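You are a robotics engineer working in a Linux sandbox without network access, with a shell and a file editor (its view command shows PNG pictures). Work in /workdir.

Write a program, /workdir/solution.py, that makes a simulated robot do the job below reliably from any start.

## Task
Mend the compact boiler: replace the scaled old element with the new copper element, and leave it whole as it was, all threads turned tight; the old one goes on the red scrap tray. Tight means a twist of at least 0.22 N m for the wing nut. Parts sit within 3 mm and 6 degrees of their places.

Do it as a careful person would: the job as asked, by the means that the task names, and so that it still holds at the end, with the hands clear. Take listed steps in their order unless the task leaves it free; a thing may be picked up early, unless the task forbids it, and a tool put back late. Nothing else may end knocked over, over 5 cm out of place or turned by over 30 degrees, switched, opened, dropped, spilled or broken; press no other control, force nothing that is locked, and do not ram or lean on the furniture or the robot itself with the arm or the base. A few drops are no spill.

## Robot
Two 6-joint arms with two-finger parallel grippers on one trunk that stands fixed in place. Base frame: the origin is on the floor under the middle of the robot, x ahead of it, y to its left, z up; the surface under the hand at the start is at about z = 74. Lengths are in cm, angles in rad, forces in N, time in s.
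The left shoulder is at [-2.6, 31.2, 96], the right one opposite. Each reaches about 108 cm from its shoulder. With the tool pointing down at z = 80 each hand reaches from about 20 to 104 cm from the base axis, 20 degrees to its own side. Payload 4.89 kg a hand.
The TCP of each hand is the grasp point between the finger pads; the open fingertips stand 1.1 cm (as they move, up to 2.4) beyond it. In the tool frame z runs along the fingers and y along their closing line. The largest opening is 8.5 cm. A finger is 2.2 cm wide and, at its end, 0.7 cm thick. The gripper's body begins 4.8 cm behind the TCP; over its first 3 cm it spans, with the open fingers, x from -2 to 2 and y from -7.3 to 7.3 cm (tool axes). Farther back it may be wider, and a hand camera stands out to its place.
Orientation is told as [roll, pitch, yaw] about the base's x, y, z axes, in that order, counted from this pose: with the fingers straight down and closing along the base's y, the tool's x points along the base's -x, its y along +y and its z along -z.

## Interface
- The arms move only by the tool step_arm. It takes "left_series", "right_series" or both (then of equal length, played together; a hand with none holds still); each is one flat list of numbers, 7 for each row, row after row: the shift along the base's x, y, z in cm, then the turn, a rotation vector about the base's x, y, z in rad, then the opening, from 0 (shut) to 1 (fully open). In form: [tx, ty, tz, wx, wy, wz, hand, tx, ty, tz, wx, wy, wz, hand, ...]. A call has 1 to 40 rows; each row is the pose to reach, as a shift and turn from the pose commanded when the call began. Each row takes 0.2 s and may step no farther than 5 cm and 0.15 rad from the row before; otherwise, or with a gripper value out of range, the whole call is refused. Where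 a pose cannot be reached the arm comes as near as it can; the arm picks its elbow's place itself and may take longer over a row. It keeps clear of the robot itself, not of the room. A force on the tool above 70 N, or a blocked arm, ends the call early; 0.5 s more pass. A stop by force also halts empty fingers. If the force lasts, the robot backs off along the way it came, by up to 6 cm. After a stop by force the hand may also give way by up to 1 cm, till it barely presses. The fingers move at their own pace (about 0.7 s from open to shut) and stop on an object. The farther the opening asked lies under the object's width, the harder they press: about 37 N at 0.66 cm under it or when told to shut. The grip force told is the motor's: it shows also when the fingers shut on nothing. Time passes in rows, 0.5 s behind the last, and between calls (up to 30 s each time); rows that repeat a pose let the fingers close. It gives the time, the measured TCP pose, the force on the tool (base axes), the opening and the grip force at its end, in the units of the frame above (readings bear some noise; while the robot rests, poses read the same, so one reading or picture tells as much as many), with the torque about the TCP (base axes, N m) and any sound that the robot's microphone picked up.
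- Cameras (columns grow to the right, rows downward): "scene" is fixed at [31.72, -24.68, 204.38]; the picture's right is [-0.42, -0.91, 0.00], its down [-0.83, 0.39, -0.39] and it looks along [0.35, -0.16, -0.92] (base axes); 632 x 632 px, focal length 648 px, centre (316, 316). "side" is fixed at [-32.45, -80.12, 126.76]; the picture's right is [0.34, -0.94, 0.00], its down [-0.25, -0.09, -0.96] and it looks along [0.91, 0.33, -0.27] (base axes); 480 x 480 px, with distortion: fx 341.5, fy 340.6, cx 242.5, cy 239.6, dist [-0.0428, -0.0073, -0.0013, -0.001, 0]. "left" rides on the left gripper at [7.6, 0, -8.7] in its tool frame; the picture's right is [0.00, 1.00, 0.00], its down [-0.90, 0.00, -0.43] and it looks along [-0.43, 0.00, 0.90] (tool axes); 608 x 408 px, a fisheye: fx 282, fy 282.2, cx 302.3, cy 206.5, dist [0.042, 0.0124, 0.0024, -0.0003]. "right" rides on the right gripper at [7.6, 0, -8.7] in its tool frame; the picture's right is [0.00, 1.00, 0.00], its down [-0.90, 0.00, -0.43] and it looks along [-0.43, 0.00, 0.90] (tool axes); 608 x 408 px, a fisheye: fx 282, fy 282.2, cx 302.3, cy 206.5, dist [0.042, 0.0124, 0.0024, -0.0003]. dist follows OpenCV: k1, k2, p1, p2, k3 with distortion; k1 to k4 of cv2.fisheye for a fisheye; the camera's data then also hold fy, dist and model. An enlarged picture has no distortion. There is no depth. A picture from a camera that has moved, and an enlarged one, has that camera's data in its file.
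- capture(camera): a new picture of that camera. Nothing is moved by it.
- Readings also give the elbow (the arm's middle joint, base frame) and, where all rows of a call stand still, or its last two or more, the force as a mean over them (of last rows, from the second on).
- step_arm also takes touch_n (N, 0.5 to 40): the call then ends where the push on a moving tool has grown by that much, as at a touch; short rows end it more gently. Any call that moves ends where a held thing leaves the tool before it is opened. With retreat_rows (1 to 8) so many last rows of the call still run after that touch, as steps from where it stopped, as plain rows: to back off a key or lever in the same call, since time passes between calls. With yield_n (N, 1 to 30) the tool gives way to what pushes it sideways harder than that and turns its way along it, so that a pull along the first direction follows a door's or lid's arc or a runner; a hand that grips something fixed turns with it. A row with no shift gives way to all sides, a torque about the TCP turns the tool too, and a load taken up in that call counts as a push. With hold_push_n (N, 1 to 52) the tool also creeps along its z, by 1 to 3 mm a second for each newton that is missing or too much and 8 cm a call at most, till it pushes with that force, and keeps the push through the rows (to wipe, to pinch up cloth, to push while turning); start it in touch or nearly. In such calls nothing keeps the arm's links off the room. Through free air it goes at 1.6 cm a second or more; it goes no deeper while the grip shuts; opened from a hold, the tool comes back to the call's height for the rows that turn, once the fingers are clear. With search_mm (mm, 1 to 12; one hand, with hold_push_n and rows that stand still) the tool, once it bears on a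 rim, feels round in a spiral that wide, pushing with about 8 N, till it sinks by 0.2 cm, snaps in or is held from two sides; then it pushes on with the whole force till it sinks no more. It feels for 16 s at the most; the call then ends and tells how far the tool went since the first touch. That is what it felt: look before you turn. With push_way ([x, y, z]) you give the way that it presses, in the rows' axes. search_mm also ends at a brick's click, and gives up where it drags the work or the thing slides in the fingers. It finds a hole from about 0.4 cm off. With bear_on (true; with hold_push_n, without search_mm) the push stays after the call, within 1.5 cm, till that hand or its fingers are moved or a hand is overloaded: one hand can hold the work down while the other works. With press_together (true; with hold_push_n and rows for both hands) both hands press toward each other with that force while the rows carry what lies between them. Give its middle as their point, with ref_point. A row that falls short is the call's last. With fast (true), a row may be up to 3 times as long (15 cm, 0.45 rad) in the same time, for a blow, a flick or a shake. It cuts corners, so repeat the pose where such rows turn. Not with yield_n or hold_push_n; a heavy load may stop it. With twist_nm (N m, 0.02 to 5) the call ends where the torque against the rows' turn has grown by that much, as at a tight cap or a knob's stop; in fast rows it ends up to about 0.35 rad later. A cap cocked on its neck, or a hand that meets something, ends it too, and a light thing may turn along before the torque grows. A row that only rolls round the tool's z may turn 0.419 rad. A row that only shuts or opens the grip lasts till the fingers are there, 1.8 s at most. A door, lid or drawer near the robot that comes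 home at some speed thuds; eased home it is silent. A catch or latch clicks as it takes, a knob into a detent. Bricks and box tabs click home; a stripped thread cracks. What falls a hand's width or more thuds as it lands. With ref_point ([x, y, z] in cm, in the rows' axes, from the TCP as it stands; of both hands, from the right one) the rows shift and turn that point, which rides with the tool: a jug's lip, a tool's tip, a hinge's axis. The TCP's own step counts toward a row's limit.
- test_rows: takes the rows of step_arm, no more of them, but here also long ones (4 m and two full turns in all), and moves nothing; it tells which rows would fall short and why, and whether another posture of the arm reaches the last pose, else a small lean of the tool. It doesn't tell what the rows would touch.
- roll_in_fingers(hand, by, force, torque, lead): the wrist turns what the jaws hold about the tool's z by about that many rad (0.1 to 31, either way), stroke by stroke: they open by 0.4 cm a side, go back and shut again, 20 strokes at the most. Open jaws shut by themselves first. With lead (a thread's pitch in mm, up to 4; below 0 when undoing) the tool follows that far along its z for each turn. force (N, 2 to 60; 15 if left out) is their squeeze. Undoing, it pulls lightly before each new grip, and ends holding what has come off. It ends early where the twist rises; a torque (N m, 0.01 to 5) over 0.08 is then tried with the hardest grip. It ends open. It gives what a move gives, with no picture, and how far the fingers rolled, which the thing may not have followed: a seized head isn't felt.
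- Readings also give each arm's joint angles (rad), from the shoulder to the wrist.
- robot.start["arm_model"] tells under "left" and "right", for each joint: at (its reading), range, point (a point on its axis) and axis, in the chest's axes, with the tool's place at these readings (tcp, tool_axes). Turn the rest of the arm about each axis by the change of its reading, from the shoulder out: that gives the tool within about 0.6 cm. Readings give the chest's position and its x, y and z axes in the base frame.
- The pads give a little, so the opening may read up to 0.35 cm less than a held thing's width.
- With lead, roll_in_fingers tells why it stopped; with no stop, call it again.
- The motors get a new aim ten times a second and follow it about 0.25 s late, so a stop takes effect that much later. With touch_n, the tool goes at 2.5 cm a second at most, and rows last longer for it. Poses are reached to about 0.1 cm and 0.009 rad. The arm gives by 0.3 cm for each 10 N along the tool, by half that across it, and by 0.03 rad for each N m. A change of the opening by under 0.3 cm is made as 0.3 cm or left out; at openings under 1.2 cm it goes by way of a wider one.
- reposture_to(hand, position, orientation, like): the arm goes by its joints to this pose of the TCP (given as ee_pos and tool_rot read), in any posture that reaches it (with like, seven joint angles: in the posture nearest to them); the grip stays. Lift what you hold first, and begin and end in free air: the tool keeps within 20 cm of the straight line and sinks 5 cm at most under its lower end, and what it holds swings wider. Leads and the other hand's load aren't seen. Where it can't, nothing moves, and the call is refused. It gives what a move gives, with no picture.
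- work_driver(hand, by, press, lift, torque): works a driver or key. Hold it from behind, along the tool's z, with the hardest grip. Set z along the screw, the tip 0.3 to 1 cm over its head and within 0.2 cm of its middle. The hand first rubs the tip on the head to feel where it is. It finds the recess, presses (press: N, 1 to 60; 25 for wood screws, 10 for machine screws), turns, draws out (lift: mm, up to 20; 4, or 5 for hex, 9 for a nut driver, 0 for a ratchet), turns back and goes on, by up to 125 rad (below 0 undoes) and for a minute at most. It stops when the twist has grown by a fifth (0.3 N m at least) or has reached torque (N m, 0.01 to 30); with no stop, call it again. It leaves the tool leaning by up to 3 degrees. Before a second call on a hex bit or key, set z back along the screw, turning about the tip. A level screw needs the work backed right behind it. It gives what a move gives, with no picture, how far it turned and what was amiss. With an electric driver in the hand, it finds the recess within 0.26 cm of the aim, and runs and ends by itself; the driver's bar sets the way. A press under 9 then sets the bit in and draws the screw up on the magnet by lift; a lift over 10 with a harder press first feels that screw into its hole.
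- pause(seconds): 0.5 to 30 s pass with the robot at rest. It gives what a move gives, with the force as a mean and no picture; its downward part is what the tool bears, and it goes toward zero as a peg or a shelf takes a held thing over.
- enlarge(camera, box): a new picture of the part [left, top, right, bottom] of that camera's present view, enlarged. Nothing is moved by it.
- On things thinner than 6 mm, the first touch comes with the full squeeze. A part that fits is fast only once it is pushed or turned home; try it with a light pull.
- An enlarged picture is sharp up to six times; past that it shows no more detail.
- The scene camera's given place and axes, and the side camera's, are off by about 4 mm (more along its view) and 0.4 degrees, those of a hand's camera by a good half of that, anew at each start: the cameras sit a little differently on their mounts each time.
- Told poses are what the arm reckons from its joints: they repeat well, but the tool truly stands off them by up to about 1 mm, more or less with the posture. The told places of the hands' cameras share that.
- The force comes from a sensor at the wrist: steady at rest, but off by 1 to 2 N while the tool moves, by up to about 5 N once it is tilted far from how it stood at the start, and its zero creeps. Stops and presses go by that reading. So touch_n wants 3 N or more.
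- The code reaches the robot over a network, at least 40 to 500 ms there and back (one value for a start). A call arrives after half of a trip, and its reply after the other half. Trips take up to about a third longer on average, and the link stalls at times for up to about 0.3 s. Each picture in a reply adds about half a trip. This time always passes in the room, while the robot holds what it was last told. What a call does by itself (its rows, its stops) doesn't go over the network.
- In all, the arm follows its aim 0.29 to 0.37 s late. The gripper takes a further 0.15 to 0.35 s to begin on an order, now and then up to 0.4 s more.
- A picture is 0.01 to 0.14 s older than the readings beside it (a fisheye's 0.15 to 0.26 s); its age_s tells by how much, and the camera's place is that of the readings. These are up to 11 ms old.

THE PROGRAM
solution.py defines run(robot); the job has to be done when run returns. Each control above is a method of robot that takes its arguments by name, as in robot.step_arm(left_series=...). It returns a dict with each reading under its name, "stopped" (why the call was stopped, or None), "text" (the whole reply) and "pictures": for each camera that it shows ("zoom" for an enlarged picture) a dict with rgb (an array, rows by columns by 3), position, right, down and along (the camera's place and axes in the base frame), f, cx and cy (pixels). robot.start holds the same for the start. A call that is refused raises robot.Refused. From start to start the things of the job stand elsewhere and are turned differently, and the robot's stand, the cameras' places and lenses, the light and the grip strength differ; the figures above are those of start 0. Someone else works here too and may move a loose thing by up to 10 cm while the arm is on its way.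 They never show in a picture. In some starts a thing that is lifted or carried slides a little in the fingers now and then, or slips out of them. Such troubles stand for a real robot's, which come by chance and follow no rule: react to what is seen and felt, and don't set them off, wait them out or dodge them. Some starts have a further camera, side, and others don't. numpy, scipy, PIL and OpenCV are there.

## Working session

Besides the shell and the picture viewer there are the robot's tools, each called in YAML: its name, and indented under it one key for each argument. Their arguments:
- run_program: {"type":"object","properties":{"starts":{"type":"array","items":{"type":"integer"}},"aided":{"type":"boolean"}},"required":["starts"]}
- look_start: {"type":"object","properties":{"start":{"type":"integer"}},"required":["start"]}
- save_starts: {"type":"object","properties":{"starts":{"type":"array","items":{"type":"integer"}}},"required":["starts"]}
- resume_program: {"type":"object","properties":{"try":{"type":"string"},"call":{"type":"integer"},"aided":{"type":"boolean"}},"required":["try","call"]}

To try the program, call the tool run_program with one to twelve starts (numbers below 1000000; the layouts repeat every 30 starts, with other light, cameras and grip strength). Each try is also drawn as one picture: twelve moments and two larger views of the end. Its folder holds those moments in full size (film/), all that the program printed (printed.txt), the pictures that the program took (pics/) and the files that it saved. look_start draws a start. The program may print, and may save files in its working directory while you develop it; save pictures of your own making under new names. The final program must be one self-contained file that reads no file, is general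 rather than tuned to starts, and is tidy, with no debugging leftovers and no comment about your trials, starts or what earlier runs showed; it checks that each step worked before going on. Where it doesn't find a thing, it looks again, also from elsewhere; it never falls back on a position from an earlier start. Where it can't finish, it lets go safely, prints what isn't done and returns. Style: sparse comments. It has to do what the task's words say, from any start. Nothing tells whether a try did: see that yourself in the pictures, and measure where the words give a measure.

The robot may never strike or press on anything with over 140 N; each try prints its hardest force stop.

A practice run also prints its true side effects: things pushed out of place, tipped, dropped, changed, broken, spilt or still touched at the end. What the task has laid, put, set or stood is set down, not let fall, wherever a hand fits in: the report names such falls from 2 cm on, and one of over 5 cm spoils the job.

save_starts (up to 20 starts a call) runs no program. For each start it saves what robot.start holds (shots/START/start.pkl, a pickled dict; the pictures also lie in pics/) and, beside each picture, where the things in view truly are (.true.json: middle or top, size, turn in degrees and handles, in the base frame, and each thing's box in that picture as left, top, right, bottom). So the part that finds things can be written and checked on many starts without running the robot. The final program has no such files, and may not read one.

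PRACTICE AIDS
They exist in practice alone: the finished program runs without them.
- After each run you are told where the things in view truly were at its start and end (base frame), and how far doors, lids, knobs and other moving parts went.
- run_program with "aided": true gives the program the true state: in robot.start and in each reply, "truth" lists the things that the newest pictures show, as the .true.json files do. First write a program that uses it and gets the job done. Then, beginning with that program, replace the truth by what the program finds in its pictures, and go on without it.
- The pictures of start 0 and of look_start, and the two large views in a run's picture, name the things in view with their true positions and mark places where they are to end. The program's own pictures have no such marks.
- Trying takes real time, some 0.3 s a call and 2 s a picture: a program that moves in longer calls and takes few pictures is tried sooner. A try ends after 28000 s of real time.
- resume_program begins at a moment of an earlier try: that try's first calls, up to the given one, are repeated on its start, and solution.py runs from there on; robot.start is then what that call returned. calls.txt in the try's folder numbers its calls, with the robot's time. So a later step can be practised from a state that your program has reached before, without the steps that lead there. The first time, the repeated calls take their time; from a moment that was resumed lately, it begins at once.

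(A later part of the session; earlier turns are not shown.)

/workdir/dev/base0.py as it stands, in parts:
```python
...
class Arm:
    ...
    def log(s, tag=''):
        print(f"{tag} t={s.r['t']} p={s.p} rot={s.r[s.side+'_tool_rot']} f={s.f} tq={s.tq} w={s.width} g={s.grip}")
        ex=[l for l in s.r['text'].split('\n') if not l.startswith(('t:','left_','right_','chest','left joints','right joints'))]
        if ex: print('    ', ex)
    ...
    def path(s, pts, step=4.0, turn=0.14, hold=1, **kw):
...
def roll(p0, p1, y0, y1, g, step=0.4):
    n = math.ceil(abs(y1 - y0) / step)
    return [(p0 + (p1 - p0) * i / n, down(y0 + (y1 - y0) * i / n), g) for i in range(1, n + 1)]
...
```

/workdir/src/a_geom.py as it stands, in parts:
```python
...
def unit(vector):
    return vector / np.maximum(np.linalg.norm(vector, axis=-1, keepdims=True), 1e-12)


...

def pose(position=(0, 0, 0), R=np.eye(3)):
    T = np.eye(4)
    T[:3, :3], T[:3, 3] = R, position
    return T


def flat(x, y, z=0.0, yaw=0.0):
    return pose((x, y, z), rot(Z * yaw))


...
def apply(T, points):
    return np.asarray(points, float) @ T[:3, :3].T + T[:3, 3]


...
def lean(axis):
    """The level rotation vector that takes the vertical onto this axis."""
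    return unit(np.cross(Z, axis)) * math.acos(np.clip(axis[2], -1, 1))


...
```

View /tmp/a.png

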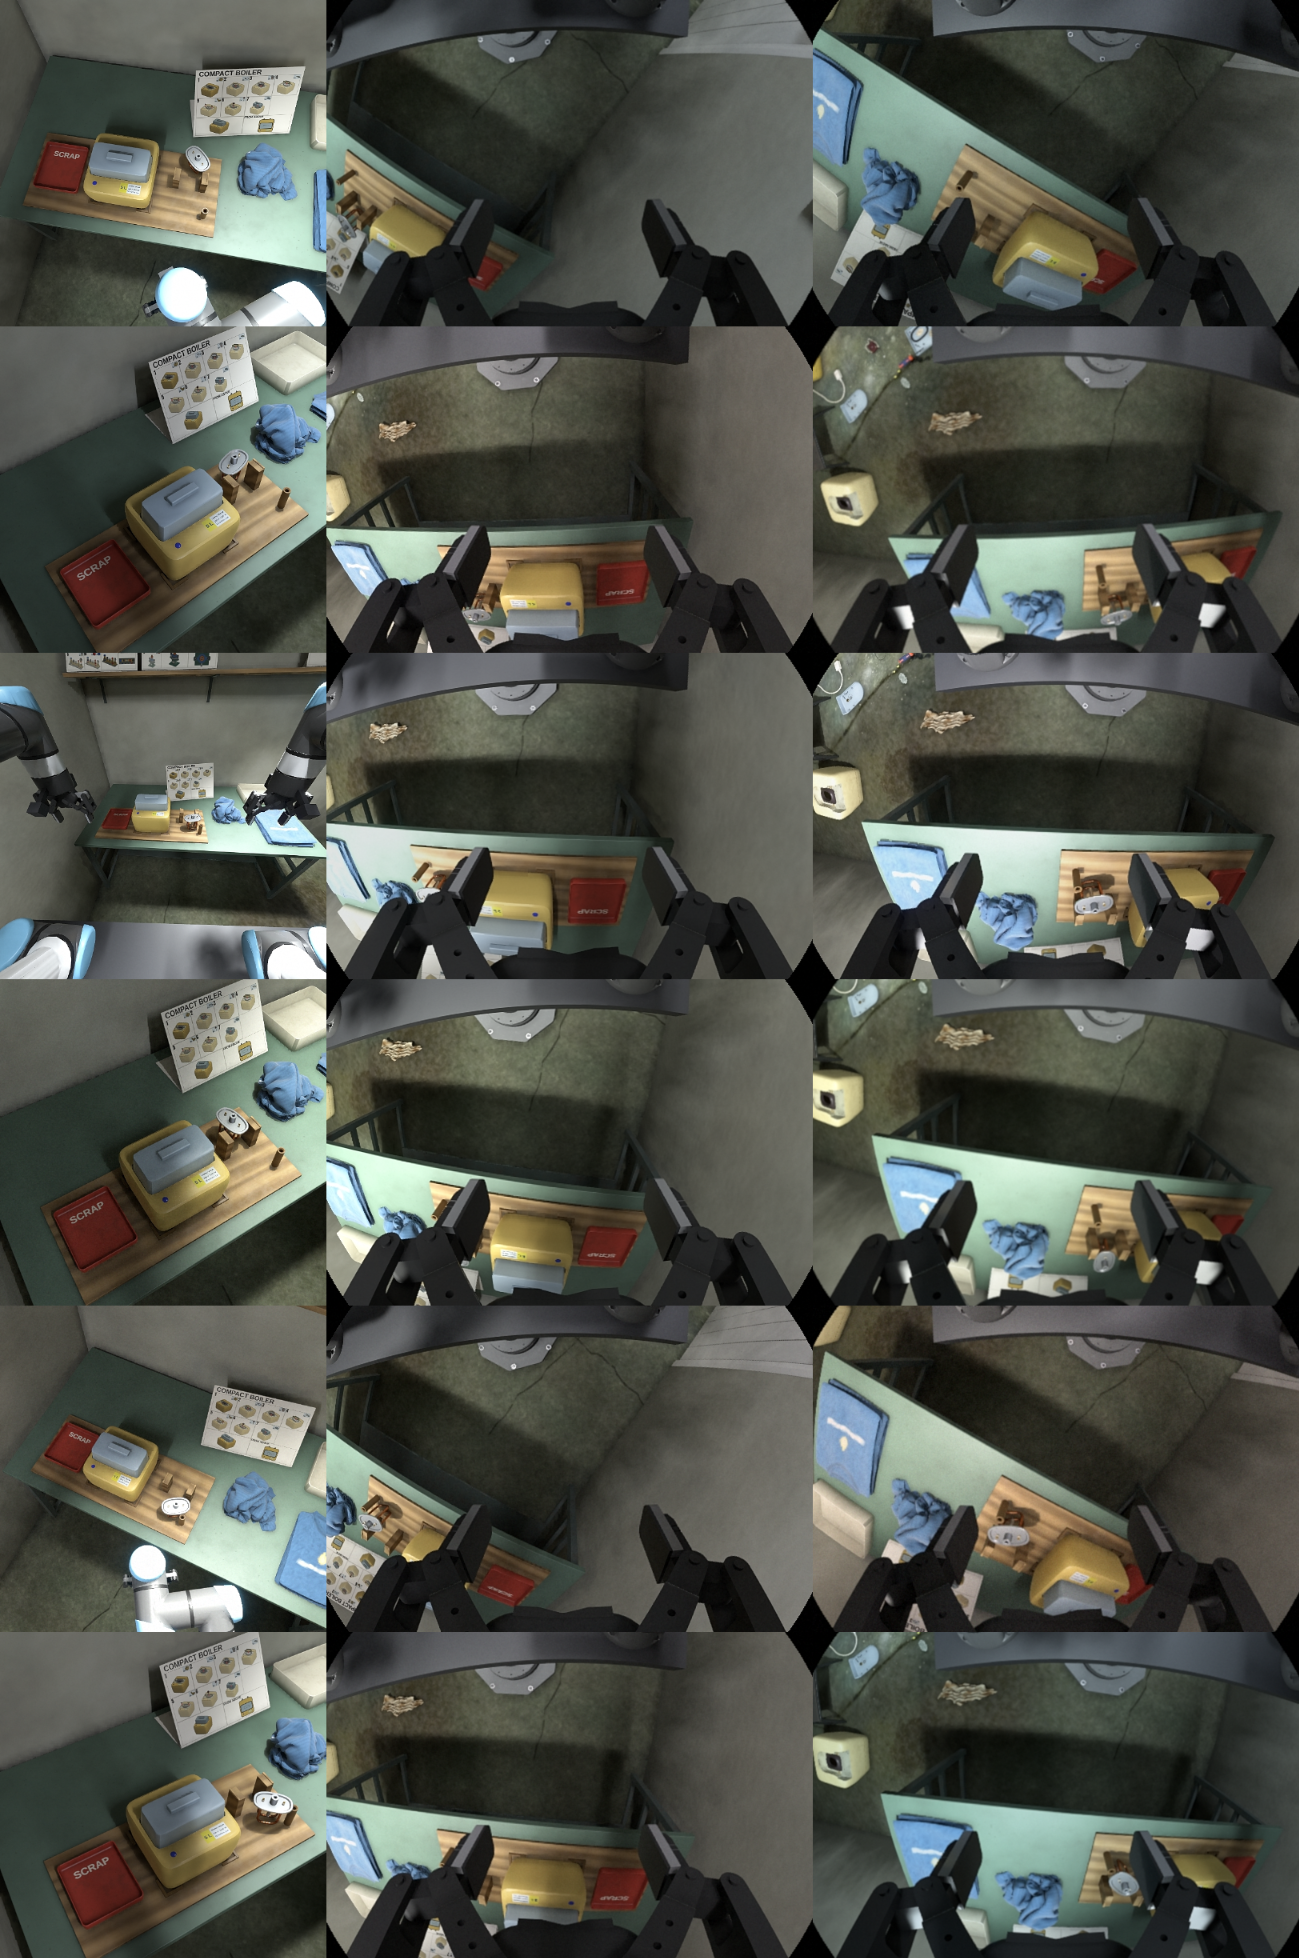

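```bash
cd /workdir/src && cat > b_shape.py <<'E'
# ---------------------------------------------------------------- shapes

def ring(points, z):
    return np.c_[points, np.full(len(points), z)]


def circle(radius, x=0.0, y=0.0, count=24):
    return oval(radius, radius, 2, count) + (x, y)


def oval(a, b, power, count=40):
    angle = (np.arange(count) + 0.5) * 2 * math.pi / count
    c, s = np.cos(angle), np.sin(angle)
    radius = (np.abs(c) ** power + np.abs(s) ** power) ** (-1 / power)
    return np.c_[a * radius * c, b * radius * s]


def plate(x0, x1, y0, y1, corner=0.0, steps=1):
    """A rectangle with cut (one step) or rounded corners."""
    points = []
    for k, (x, y) in enumerate([(x1 - corner, y1 - corner), (x0 + corner, y1 - corner),
                                (x0 + corner, y0 + corner), (x1 - corner, y0 + corner)]):
        for angle in (k + np.linspace(0, 1, steps + 1 if corner else 1)) * math.pi / 2:
            points.append((x + corner * math.cos(angle), y + corner * math.sin(angle)))
    return np.array(points)


def prism(outline, z0, z1, top=None):
    return np.vstack([ring(outline, z0), ring(outline if top is None else top, z1)])


def box(x0, x1, y0, y1, z0, z1):
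    return prism(plate(x0, x1, y0, y1), z0, z1)


def rod(a, b, radius):
    a, b = np.array(a, float), np.array(b, float)
    return apply(pose(a, rot(lean(unit(b - a)))), prism(circle(radius, count=16), 0, np.linalg.norm(b - a)))


def mirrored(*solids):
    """The solids and their copies half a turn round the vertical."""
    return [*solids, *(solid * (-1, -1, 1) for solid in solids)]


class Shape:
    """Convex solids with sample points along their edges; marks are closed lines drawn on them."""

    def __init__(self, solids, marks=(), spacing=0.5, plain=()):
        self.planes, self.corners, samples = [], [], []
        for index, points in enumerate([*solids, *plain]):
            hull = ConvexHull(points)
            self.planes.append(np.unique(hull.equations.round(5), axis=0))
            self.corners.append(points[hull.vertices])
            if index >= len(solids):
                continue
            for face, k in itertools.product(range(len(hull.simplices)), range(3)):
                other = hull.neighbors[face, k]
                n1, n2 = hull.equations[face, :3], hull.equations[other, :3]
                if face < other and n1 @ n2 < 0.9999:
                    samples.append((*points[np.delete(hull.simplices[face], k)], n1, n2, np.full(3, n1 @ n2 < 0.87)))
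        for line in marks:
            samples += [(a, b, Z, Z, np.ones(3)) for a, b in zip(line, np.roll(line, -1, axis=0))]
        samples = np.array(samples, float).reshape(-1, 5, 3)
        length = np.linalg.norm(samples[:, 1] - samples[:, 0], axis=1)
        counts = np.maximum(1, np.round(length / spacing)).astype(int)
        share = np.concatenate([[], *((np.arange(n) + 0.5) / n for n in counts)])[:, None]
        a, b, self.side1, self.side2, crease = np.repeat(samples, counts, axis=0).transpose(1, 0, 2)
        self.points, self.ways, self.crease = a + (b - a) * share, unit(b - a), crease[:, 0] > 0
        self.weights = np.repeat(length / counts, counts) / spacing
        self.hull = np.vstack(self.corners)

    def hides(self, eye, points):
        hidden = np.zeros(len(points), bool)
        for planes in self.planes:
            start = planes[:, :3] @ eye + planes[:, 3] + 0.03
            end = points @ planes[:, :3].T + planes[:, 3] + 0.03
            with np.errstate(divide='ignore', invalid='ignore'):
                crossing = start / (start - end)
            enter = np.where(start > 0, np.where(end < 0, crossing, 9), 0).max(axis=1)
            leave = np.where((start <= 0) & (end > 0), crossing, 1).min(axis=1)
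            hidden |= enter < leave
        return hidden

    def edges(self, eye):
        """The samples that show as edges from this place."""
        sight = eye - self.points
        front1, front2 = (sight * self.side1).sum(1) > 0, (sight * self.side2).sum(1) > 0
        index = np.flatnonzero((front1 != front2) | (front1 & self.crease))
        return index[~self.hides(eye, self.points[index])]

    def distance(self, points):
        return np.min([(points @ planes[:, :3].T + planes[:, 3]).max(axis=1) for planes in self.planes], axis=0)
E
cat > d_vision.py <<'E'
# ---------------------------------------------------------------- vision

class View:
    """A picture with its camera; a hand camera's place is corrected by its arm's calibration."""

    def __init__(self, picture, arm=None):
        self.lens, self.arm, self.rgb = picture, arm, np.asarray(picture['rgb'])
        axes = np.array([picture[key] for key in ('right', 'down', 'along')], float).T
        left, _, right = np.linalg.svd(axes)
        self.told = pose(picture['position'], left @ right)
        self.hand = [(hand_shape(arm.width), arm.pose)] if arm else []
        self.fields = {}

    @property
    def frame(self):
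        return self.told @ twist(self.arm.mount) if self.arm else self.told

    def project(self, points, frame=None):
        local = apply(inv(self.frame if frame is None else frame), points)
        return lens_pixels(self.lens, local)

    def contains(self, pixels, border=3):
        height, width = self.rgb.shape[:2]
        return ((pixels > border) & (pixels < (width - 1 - border, height - 1 - border))).all(axis=-1)

    def scale(self, point):
        """Pixels for each cm at this point."""
        return self.lens['f'] / max(apply(inv(self.frame), point)[2], 1.0)

    def field(self, level):
        """Squared colour gradient with doubled angle, at a level of the picture pyramid."""
        if level not in self.fields:
            image = np.log(self.rgb.astype(np.float32) + 14)
            for _ in range(level):
                image = cv2.pyrDown(image)
            image = cv2.GaussianBlur(image, (0, 0), 0.7 if level else 1.1)
            grey = image.mean(axis=2, keepdims=True)
            image = grey * 0.5 + (image - grey) * 1.5
            dx, dy = (cv2.Sobel(image, cv2.CV_32F, *order) / 8 for order in ((1, 0), (0, 1)))
            field = np.dstack([(dx * dx - dy * dy).sum(axis=2), (2 * dx * dy).sum(axis=2)])
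            floor = max(0.012 ** 2, 6 * np.median(np.linalg.norm(field, axis=2)))
            self.fields[level] = field / np.float32(floor)
        return self.fields[level]

    def visible(self, shape, T, others=()):
        eye = self.frame[:3, 3]
        index = shape.edges(apply(inv(T), eye))
        points = apply(T, shape.points[index])
        keep = self.contains(self.project(points))
        for other, place in [*others, *self.hand]:
            back = inv(place)
            keep[keep] = ~other.hides(apply(back, eye), apply(back, points[keep]))
        return index[keep]

    def normals(self, points, ways):
        pixels = self.project(points)
        along = unit(self.project(points + 0.02 * ways) - pixels)
        return pixels, along[:, ::-1] * (1, -1)

    def match(self, pixels, normals, blur):
        """For each sample the offset to the edge across it and the trust in that, both soft by blur pixels."""
        level = int(np.clip(math.log2(max(blur / 2.5, 1)), 0, 3))
        size = 2 ** level
        span = math.ceil(2.5 * blur / size) + 2
        steps = np.arange(-span, span + 1)
        grid = pixels[:, None] / size + normals[:, None] * steps[:, None]
        field = cv2.remap(self.field(level), grid.astype(np.float32), None, cv2.INTER_LINEAR)
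        power = np.maximum((field * doubled(normals)[:, None]).sum(axis=2), 0)
        before, here, after = (np.sqrt(power[:, k:2 * span - 1 + k]) for k in range(3))
        peak = (here > before) & (here >= after)
        offsets = (steps[1:-1] + peak * 0.5 * (after - before) / np.maximum(2 * here - before - after, 1e-6)) * size
        votes = peak * here ** 2 / (here ** 2 + 1) * np.exp(-0.5 * (offsets / blur) ** 2)
        chosen = votes * np.sqrt(here)
        return (chosen * offsets).sum(axis=1) / (chosen.sum(axis=1) + 1e-9), votes.max(axis=1)


def lens_pixels(lens, local):
    x, y, z = np.moveaxis(local, -1, 0)
    k = lens.get('dist')
    if lens.get('model') == 'fisheye':
        radius = np.hypot(x, y) + 1e-9
        angle = np.arctan2(radius, z)
        gain = angle * np.polyval([*k[3::-1], 1], angle ** 2) / radius
    else:
        gain = 1 / np.maximum(z, 1e-3)
        if k is not None:
            square = np.minimum((x * x + y * y) * gain ** 2, 2)
            gain = gain * (1 + k[0] * square + k[1] * square ** 2)
    return np.stack([lens['cx'] + lens['f'] * gain * x, lens['cy'] + lens.get('fy', lens['f']) * gain * y], axis=-1)


def doubled(normals):
    return np.c_[normals[:, 0] ** 2 - normals[:, 1] ** 2, 2 * normals[:, 0] * normals[:, 1]]


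def twist(numbers):
    return pose(numbers[:3], rot(numbers[3:]))


def support(shape, T, views, others=()):
    """The share of the expected edges that the pictures show."""
    found = total = 0.0
    for view in views:
        index = view.visible(shape, T, others)
        if len(index):
            pixels, normals = view.normals(apply(T, shape.points[index]), shape.ways[index] @ T[:3, :3].T)
            blur = max(1.0, 0.035 * view.scale(shape_middle(shape, T)))
            found += view.match(pixels, normals, blur)[1] @ shape.weights[index]
            total += shape.weights[index].sum()
    return found / (total + 5)


def shape_middle(shape, T):
    return apply(T, (shape.hull.min(axis=0) + shape.hull.max(axis=0)) / 2)


def fit(shape, start, views, spread, reach, others=(), axes=None, calibrate=None):
    """Refines a pose on the edges within reach (cm). spread holds its six uncertainties in the given axes.

    With calibrate, that arm's camera mount is refined along with it."""
    axes = start if axes is None else axes
    rest = inv(axes) @ start
    mount = calibrate.mount.copy() if calibrate else np.zeros(6)
    numbers = np.r_[np.zeros(6), mount]
    sigma = np.r_[np.maximum(spread, 1e-5), MOUNT_SPREAD if calibrate else np.full(6, 1e-5)]
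    free = np.flatnonzero(sigma > 2e-5)

    def pixels_at(view, points, values):
        frame = view.told @ twist(values[6:]) if calibrate and view.arm is calibrate else None
        return view.project(apply(axes @ twist(values[:6]) @ rest, points), frame)

    T, chosen = start, None
    softness = [*np.geomspace(max(reach / 2, 0.04), 0.04, 3 + int(3 * math.log2(max(reach / 0.08, 1)))), 0.03, 0.03]
    for step, soft in enumerate(softness):
        if step % 3 == 0:
            chosen = [view.visible(shape, T, others) for view in views]
        H, g = np.diag(sigma[free] ** -2.0), -numbers[free] / sigma[free] ** 2
        for view, index in zip(views, chosen):
            if not len(index):
                continue
            points = shape.points[index]
            pixels, normals = view.normals(apply(T, points), shape.ways[index] @ T[:3, :3].T)
            blur = max(1.0, soft * view.scale(shape_middle(shape, T)))
            offsets, trust = view.match(pixels, normals, blur)
            J = np.array([((pixels_at(view, points, numbers + 1e-4 * np.eye(12)[k]) - pixels) * normals).sum(axis=1)
                          for k in free]) / 1e-4
            weight = trust * shape.weights[index] / (1.5 * blur) ** 2
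            H, g = H + (J * weight) @ J.T, g + J @ (weight * offsets)
        numbers[free] += np.linalg.solve(H, g)
        T = axes @ twist(numbers[:6]) @ rest
        if calibrate:
            calibrate.mount = numbers[6:].copy()
    return T, support(shape, T, views, others)
E
cat > /workdir/dev/rectz.py <<'E'
import sys,pickle,math,numpy as np,cv2
sys.path.insert(0,'/workdir/dev')
from lib import *
def rectify(view,B,z,x0,x1,y0,y1,S):
    xs=np.arange(x1,x0,-1/S); ys=np.arange(y1,y0,-1/S)
    Xg,Yg=np.meshgrid(xs,ys,indexing='ij')
    uv=view.project(apply(B,np.stack([Xg,Yg,np.full(Xg.shape,z)],-1))).astype(np.float32)
    im=cv2.remap(view.rgb,uv,None,cv2.INTER_CUBIC)
    im=(255*(im/255.)**0.6).astype(np.uint8)
    for x in range(math.ceil(x0),int(x1)+1):
        for y in range(math.ceil(y0),int(y1)+1):
            cv2.circle(im,(int(round((y1-y)*S)),int(round((x1-x)*S))),3 if x%5==0 and y%5==0 else 1,(255,0,255),-1)
    return im
E
cat > /workdir/dev/lib.py <<'E'
import glob,os,pickle
import numpy as np
np.set_printoptions(precision=3, suppress=True, linewidth=170)
for _f in sorted(glob.glob('/workdir/src/[a-z]_*.py')):
    exec(compile(open(_f).read(),_f,'exec'),globals())
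class FakeArm:
    def __init__(s): s.mount=np.zeros(6); s.width=8.5; s.pose=np.eye(4)
def load(run,arm=None,widths={}):
    out=[]
    for i,s in enumerate(pickle.load(open(f'/workdir/runs/{run}/shots.pkl','rb'))):
        if arm: arm.pose=pose(s['p'],s['R']); arm.width=widths.get(i,8.5)
        v=View(s['pic'],arm); v.tag=s['tag']; v.truth=s.get('truth'); v.tool=pose(s['p'],s['R']); out.append(v)
    return out
def overlay(view,items,others=(),up=1.0,gamma=0.6):
    im=(255*(view.rgb/255.)**gamma).astype(np.uint8)
    im=cv2.resize(im,None,fx=up,fy=up,interpolation=cv2.INTER_CUBIC)
    for k,(shape,T) in enumerate(items):
        idx=view.visible(shape,T,[o for j,o in enumerate(items) if j!=k]+list(others))
        if not len(idx): continue
        px,n=view.normals(apply(T,shape.points[idx]),shape.ways[idx]@T[:3,:3].T)
        tr=view.match(px,n,max(1,0.035*view.scale(shape_middle(shape,T))))[1]
        for p,nn,t in zip(px,n,tr):
            p=(p+.5)*up-.5; d=np.array([nn[1],-nn[0]])*2
            cv2.line(im,tuple(((p-d)*16).astype(int).tolist()),tuple(((p+d)*16).astype(int).tolist()),(0,255,0) if t>0.4 else (255,0,255),1,cv2.LINE_AA,4)
    return im
def show(ims,cols,path='/tmp/a.png'):
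    h=max(i.shape[0] for i in ims); w=max(i.shape[1] for i in ims)
    W=np.zeros((h*((len(ims)+cols-1)//cols),w*cols,3),np.uint8)
    for j,im in enumerate(ims): W[j//cols*h:j//cols*h+im.shape[0],j%cols*w:j%cols*w+im.shape[1]]=im
    cv2.imwrite(path,W[...,::-1])
E
cd /workdir; python3 - <<'E'
import sys; sys.path.insert(0,'dev')
from rectz import *
B=flat(80.03,25.12,0,math.radians(2.3))
V=load('010_start8'); W=load('004_start8')
show([rectify(V[6],B,90.2,-13,14,-14,14,34),rectify(W[9],B,90.2,-13,14,-14,14,34),rectify(V[8],B,90.2,-13,14,-14,14,34),rectify(V[9],B,90.2,-13,14,-14,14,34)],2)
E
```

```text
(no output)
```

View /tmp/a.png

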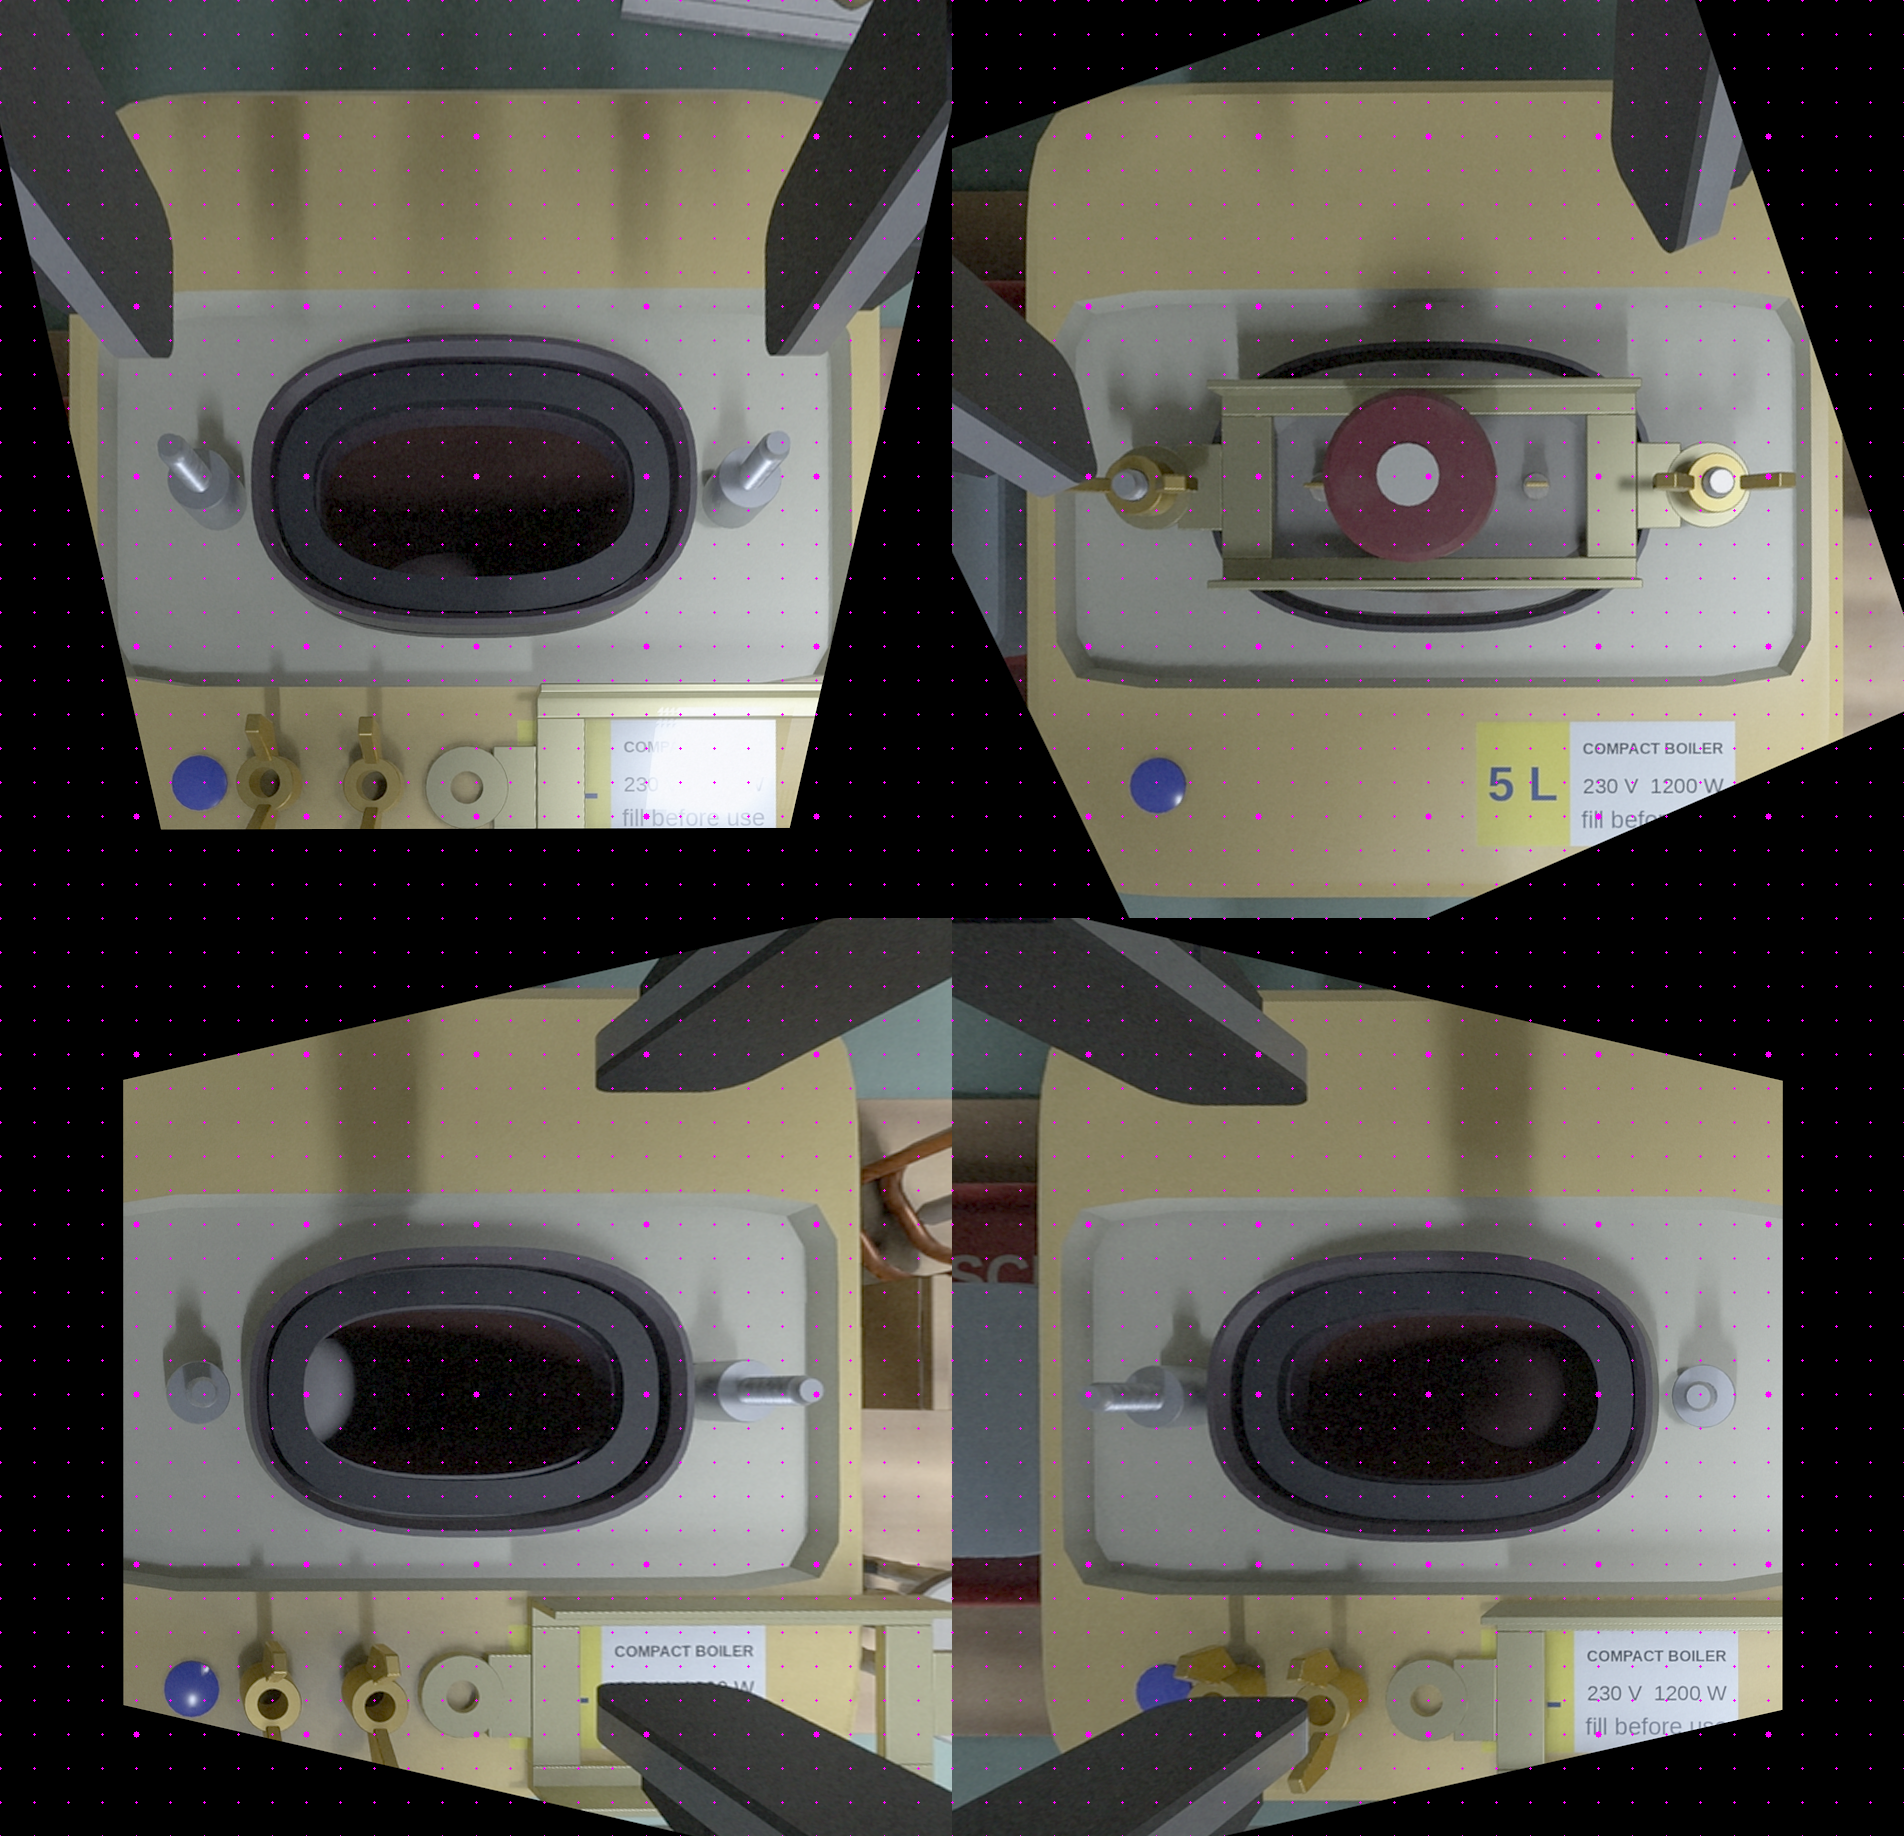

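```bash
cd /workdir; python3 - <<'E'
import sys; sys.path.insert(0,'dev')
from lib import *
A=load('007_start8'); C=load('005_start8'); D=load('009_start8')
g=lambda v:(255*(v.rgb/255.)**0.6).astype(np.uint8)
show([g(v) for v in [A[0],A[1],A[2],A[4],C[0],C[1],C[2],D[1],D[4]]],3)
E
```

```text
(no output)
```

View /tmp/a.png

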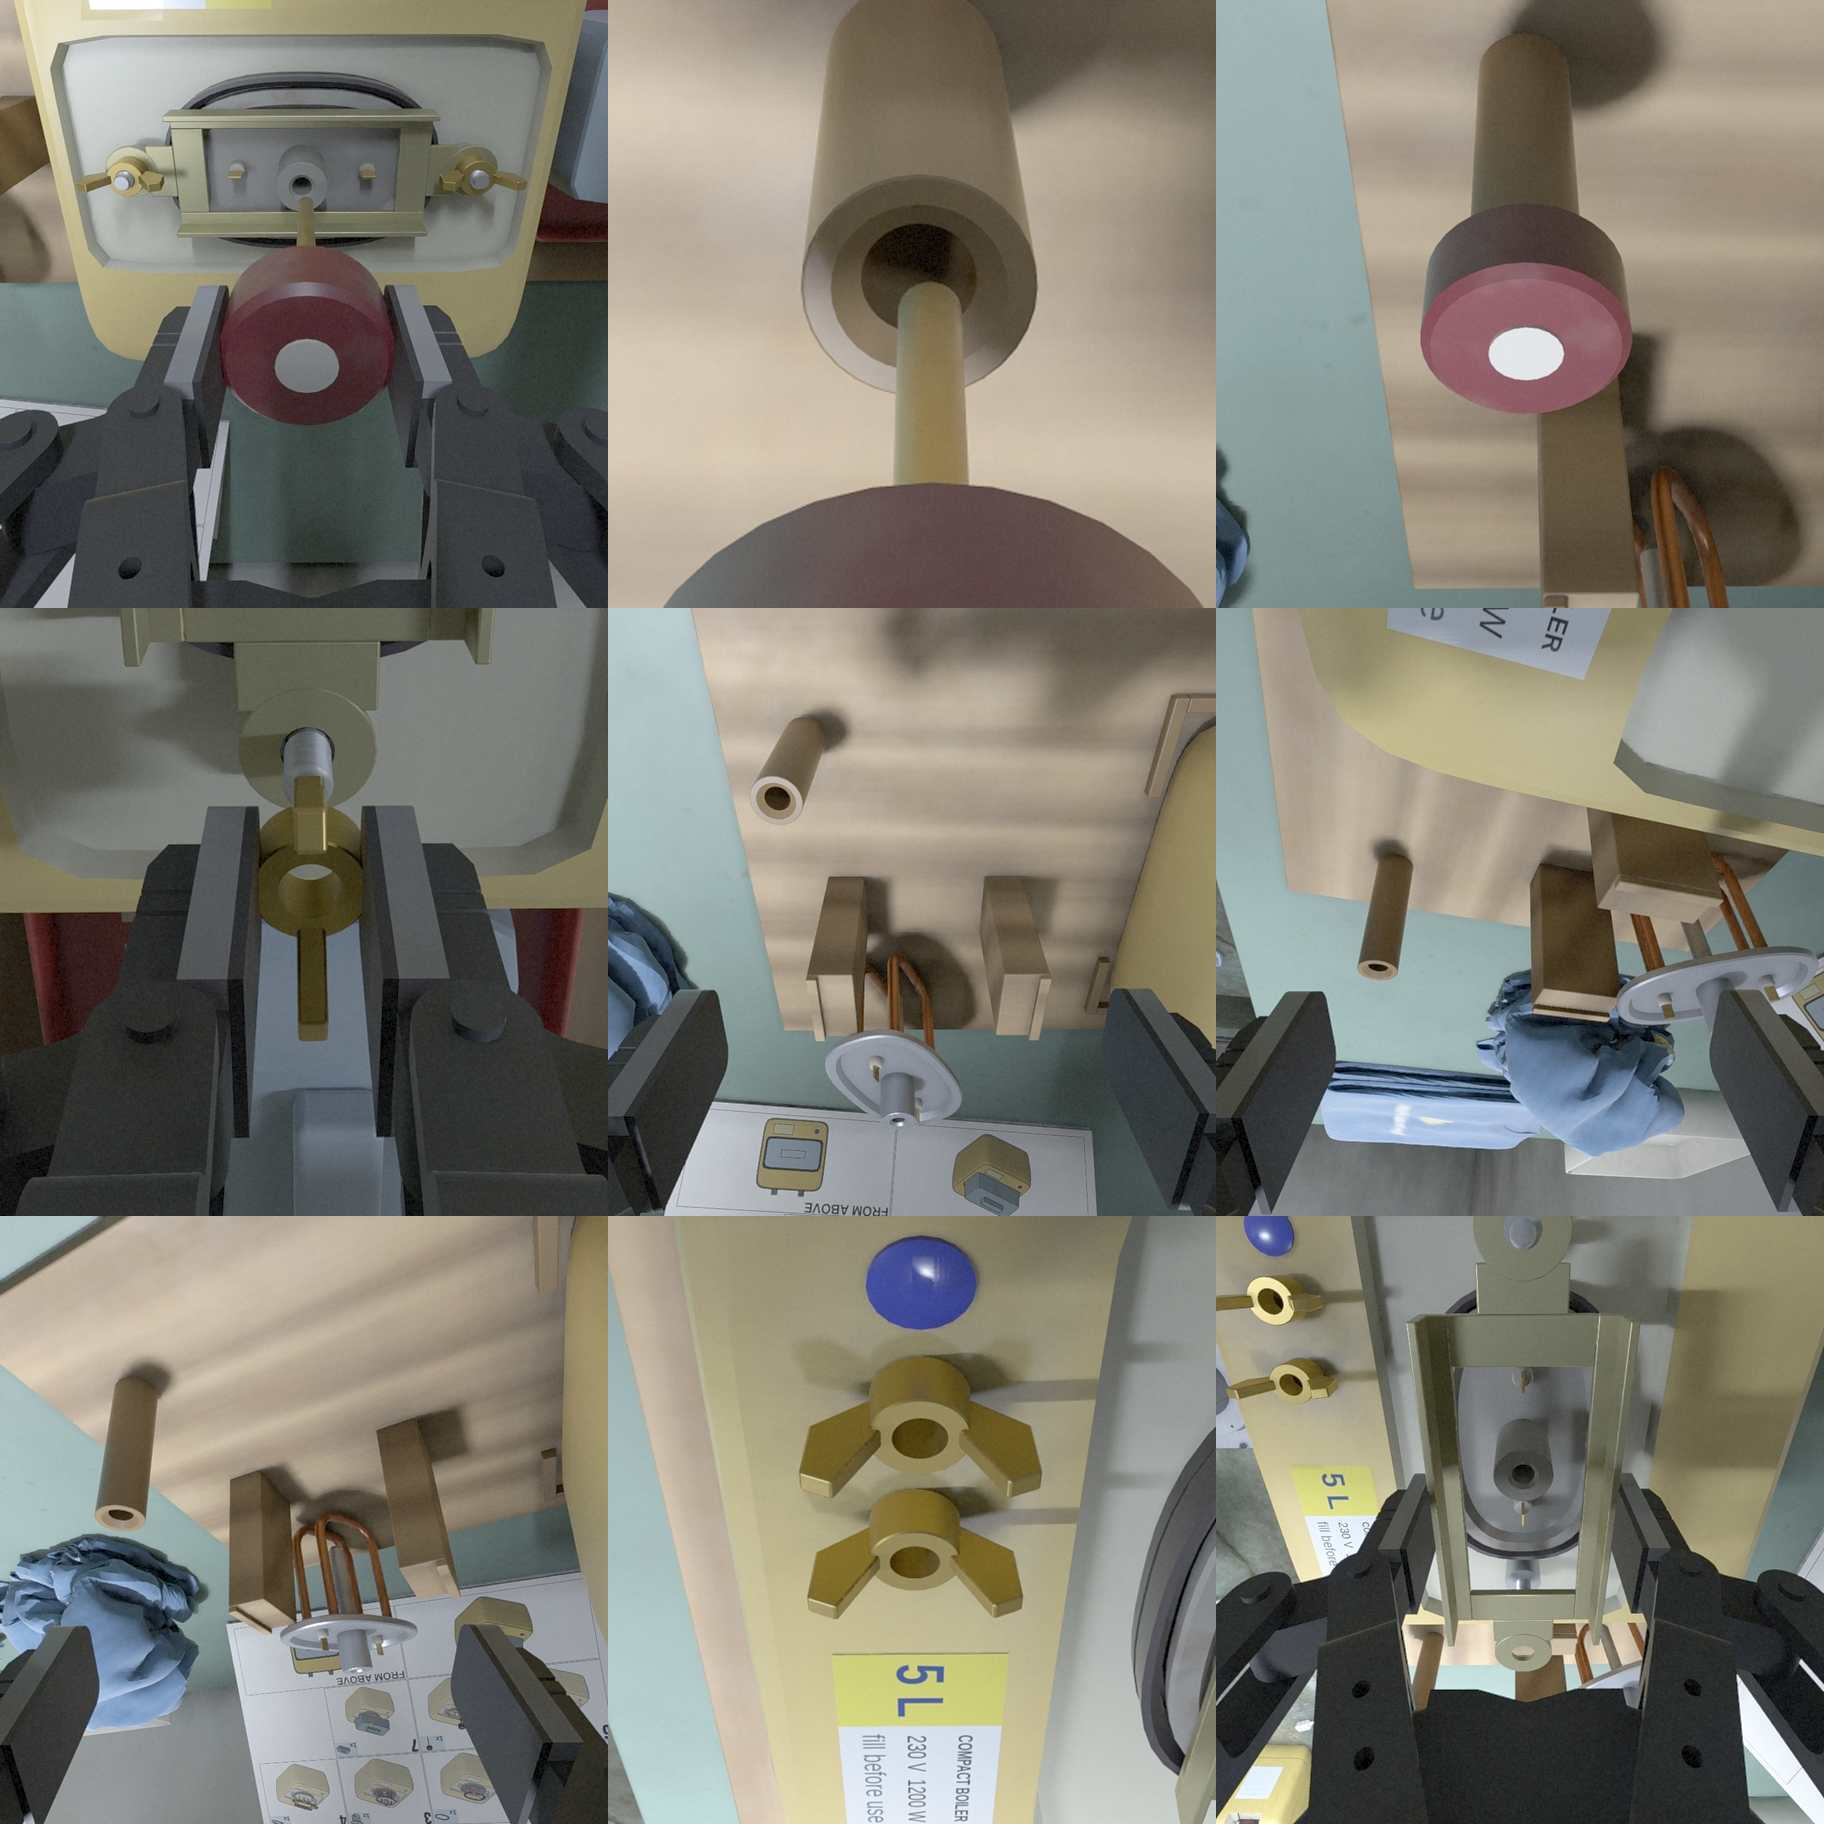

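```bash
cd /workdir/src && cat > c_parts.py <<'E'
MOUNT_SPREAD = np.array([0.25, 0.25, 0.4, 0.005, 0.005, 0.005])


def fingertip(opening):
    return np.interp(opening, [0, 1.5, 4.6, 7.0, 8.5], [2.4, 2.35, 2.0, 1.55, 1.1])


def hand_solids(opening):
    y, tip = opening / 2, fingertip(opening)
    knuckle = 5.2 + 0.25 * opening
    pad = box(-1.15, 1.15, y, y + 0.8, tip - 3.8, tip)
    finger = np.vstack([ring(plate(-0.7, 0.7, y + 0.7, y + 1.5), tip - 0.7),
                        ring(plate(-0.7, 0.7, y + 0.7, y + 3.7), tip - 3.8)])
    link = np.vstack([ring(plate(-1.8, 1.8, y + 0.5, y + 1.9), tip - 3.0),
                      ring(plate(-2.0, 2.0, y + 0.3, y + 4.0), tip - 4.3), ring(plate(-2.0, 2.0, 0.6, knuckle), -7.8)])
    return [*mirrored(pad, finger, link), box(-3.0, 3.0, -3.8, 3.8, -8.0, -5.6)]


def hand_shape(opening):
    return Shape([], plain=hand_solids(opening))
E
cat > /workdir/dev/tune.py <<'E'
import re,sys,time
sys.path.insert(0,'/workdir/dev')
import lib
from lib import *
class Tpl:
    """numbers written ~5.8 are free; ~a=5.8 names one, and ~a repeats it"""
    def __init__(s,text):
        s.vals=[]; names={}
        def sub(m):
            n,v=m.group(1),m.group(2)
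            if v is None: return '{%d}'%names[n]
            s.vals.append(float(v))
            if n: names[n]=len(s.vals)-1
            return '{%d}'%(len(s.vals)-1)
        s.text=re.sub(r'~([a-z]\w*)?=?(-?\d+\.?\d*)?',sub,text); s.vals=np.array(s.vals)
    def src(s,v=None,nd=4): return s.text.format(*[round(float(x),nd) for x in (s.vals if v is None else v)])
    def make(s,v=None): return eval(s.src(v),vars(lib))
def score(shape,cases,soft):
    tot=n=0
    for T,views,others in cases:
        for view in views:
            idx=view.visible(shape,T,others)
            if not len(idx): continue
            px,nn=view.normals(apply(T,shape.points[idx]),shape.ways[idx]@T[:3,:3].T)
            tot+=(view.match(px,nn,max(1,soft*view.scale(shape_middle(shape,T))))[1]-0.35)@shape.weights[idx]; n+=shape.weights[idx].sum()
    return tot,n
def tune(tpl,cases,soft,step,rounds=1):
    for _ in range(rounds):
        for k in range(len(tpl.vals)):
            f=lambda d:(lambda a:a[0]/a[1])(score(tpl.make(tpl.vals+d*np.eye(len(tpl.vals))[k]),cases,soft))
            a,b,c=f(-step),f(0),f(step)
            d=step*0.5*(c-a)/(2*b-a-c) if 2*b-a-c>1e-9 else step*np.sign(c-a)*(abs(c-a)>1e-4)
            tpl.vals[k]+=np.clip(d,-step,step)
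    a=score(tpl.make(),cases,soft); print('soft',soft,'score',a[0]/a[1]+.35,a[1])
E
cd /workdir; python3 - <<'E'
import sys; sys.path.insert(0,'dev')
from tune import *
arm=FakeArm()
A=load('007_start8',arm,{0:4,1:4,4:1.47}); D=load('009_start8',arm,{4:5.61,10:2.04,11:2.04})
ims=[]
for v,w in [(A[0],4),(A[4],1.47),(D[4],5.61),(D[11],2.04),(D[6],8.5),(D[5],8.5)]:
    v.hand=[]; ims.append(overlay(v,[(Shape(hand_solids(w),spacing=0.15),v.tool)]))
show(ims,3)
E
```

```text
(no output)
```

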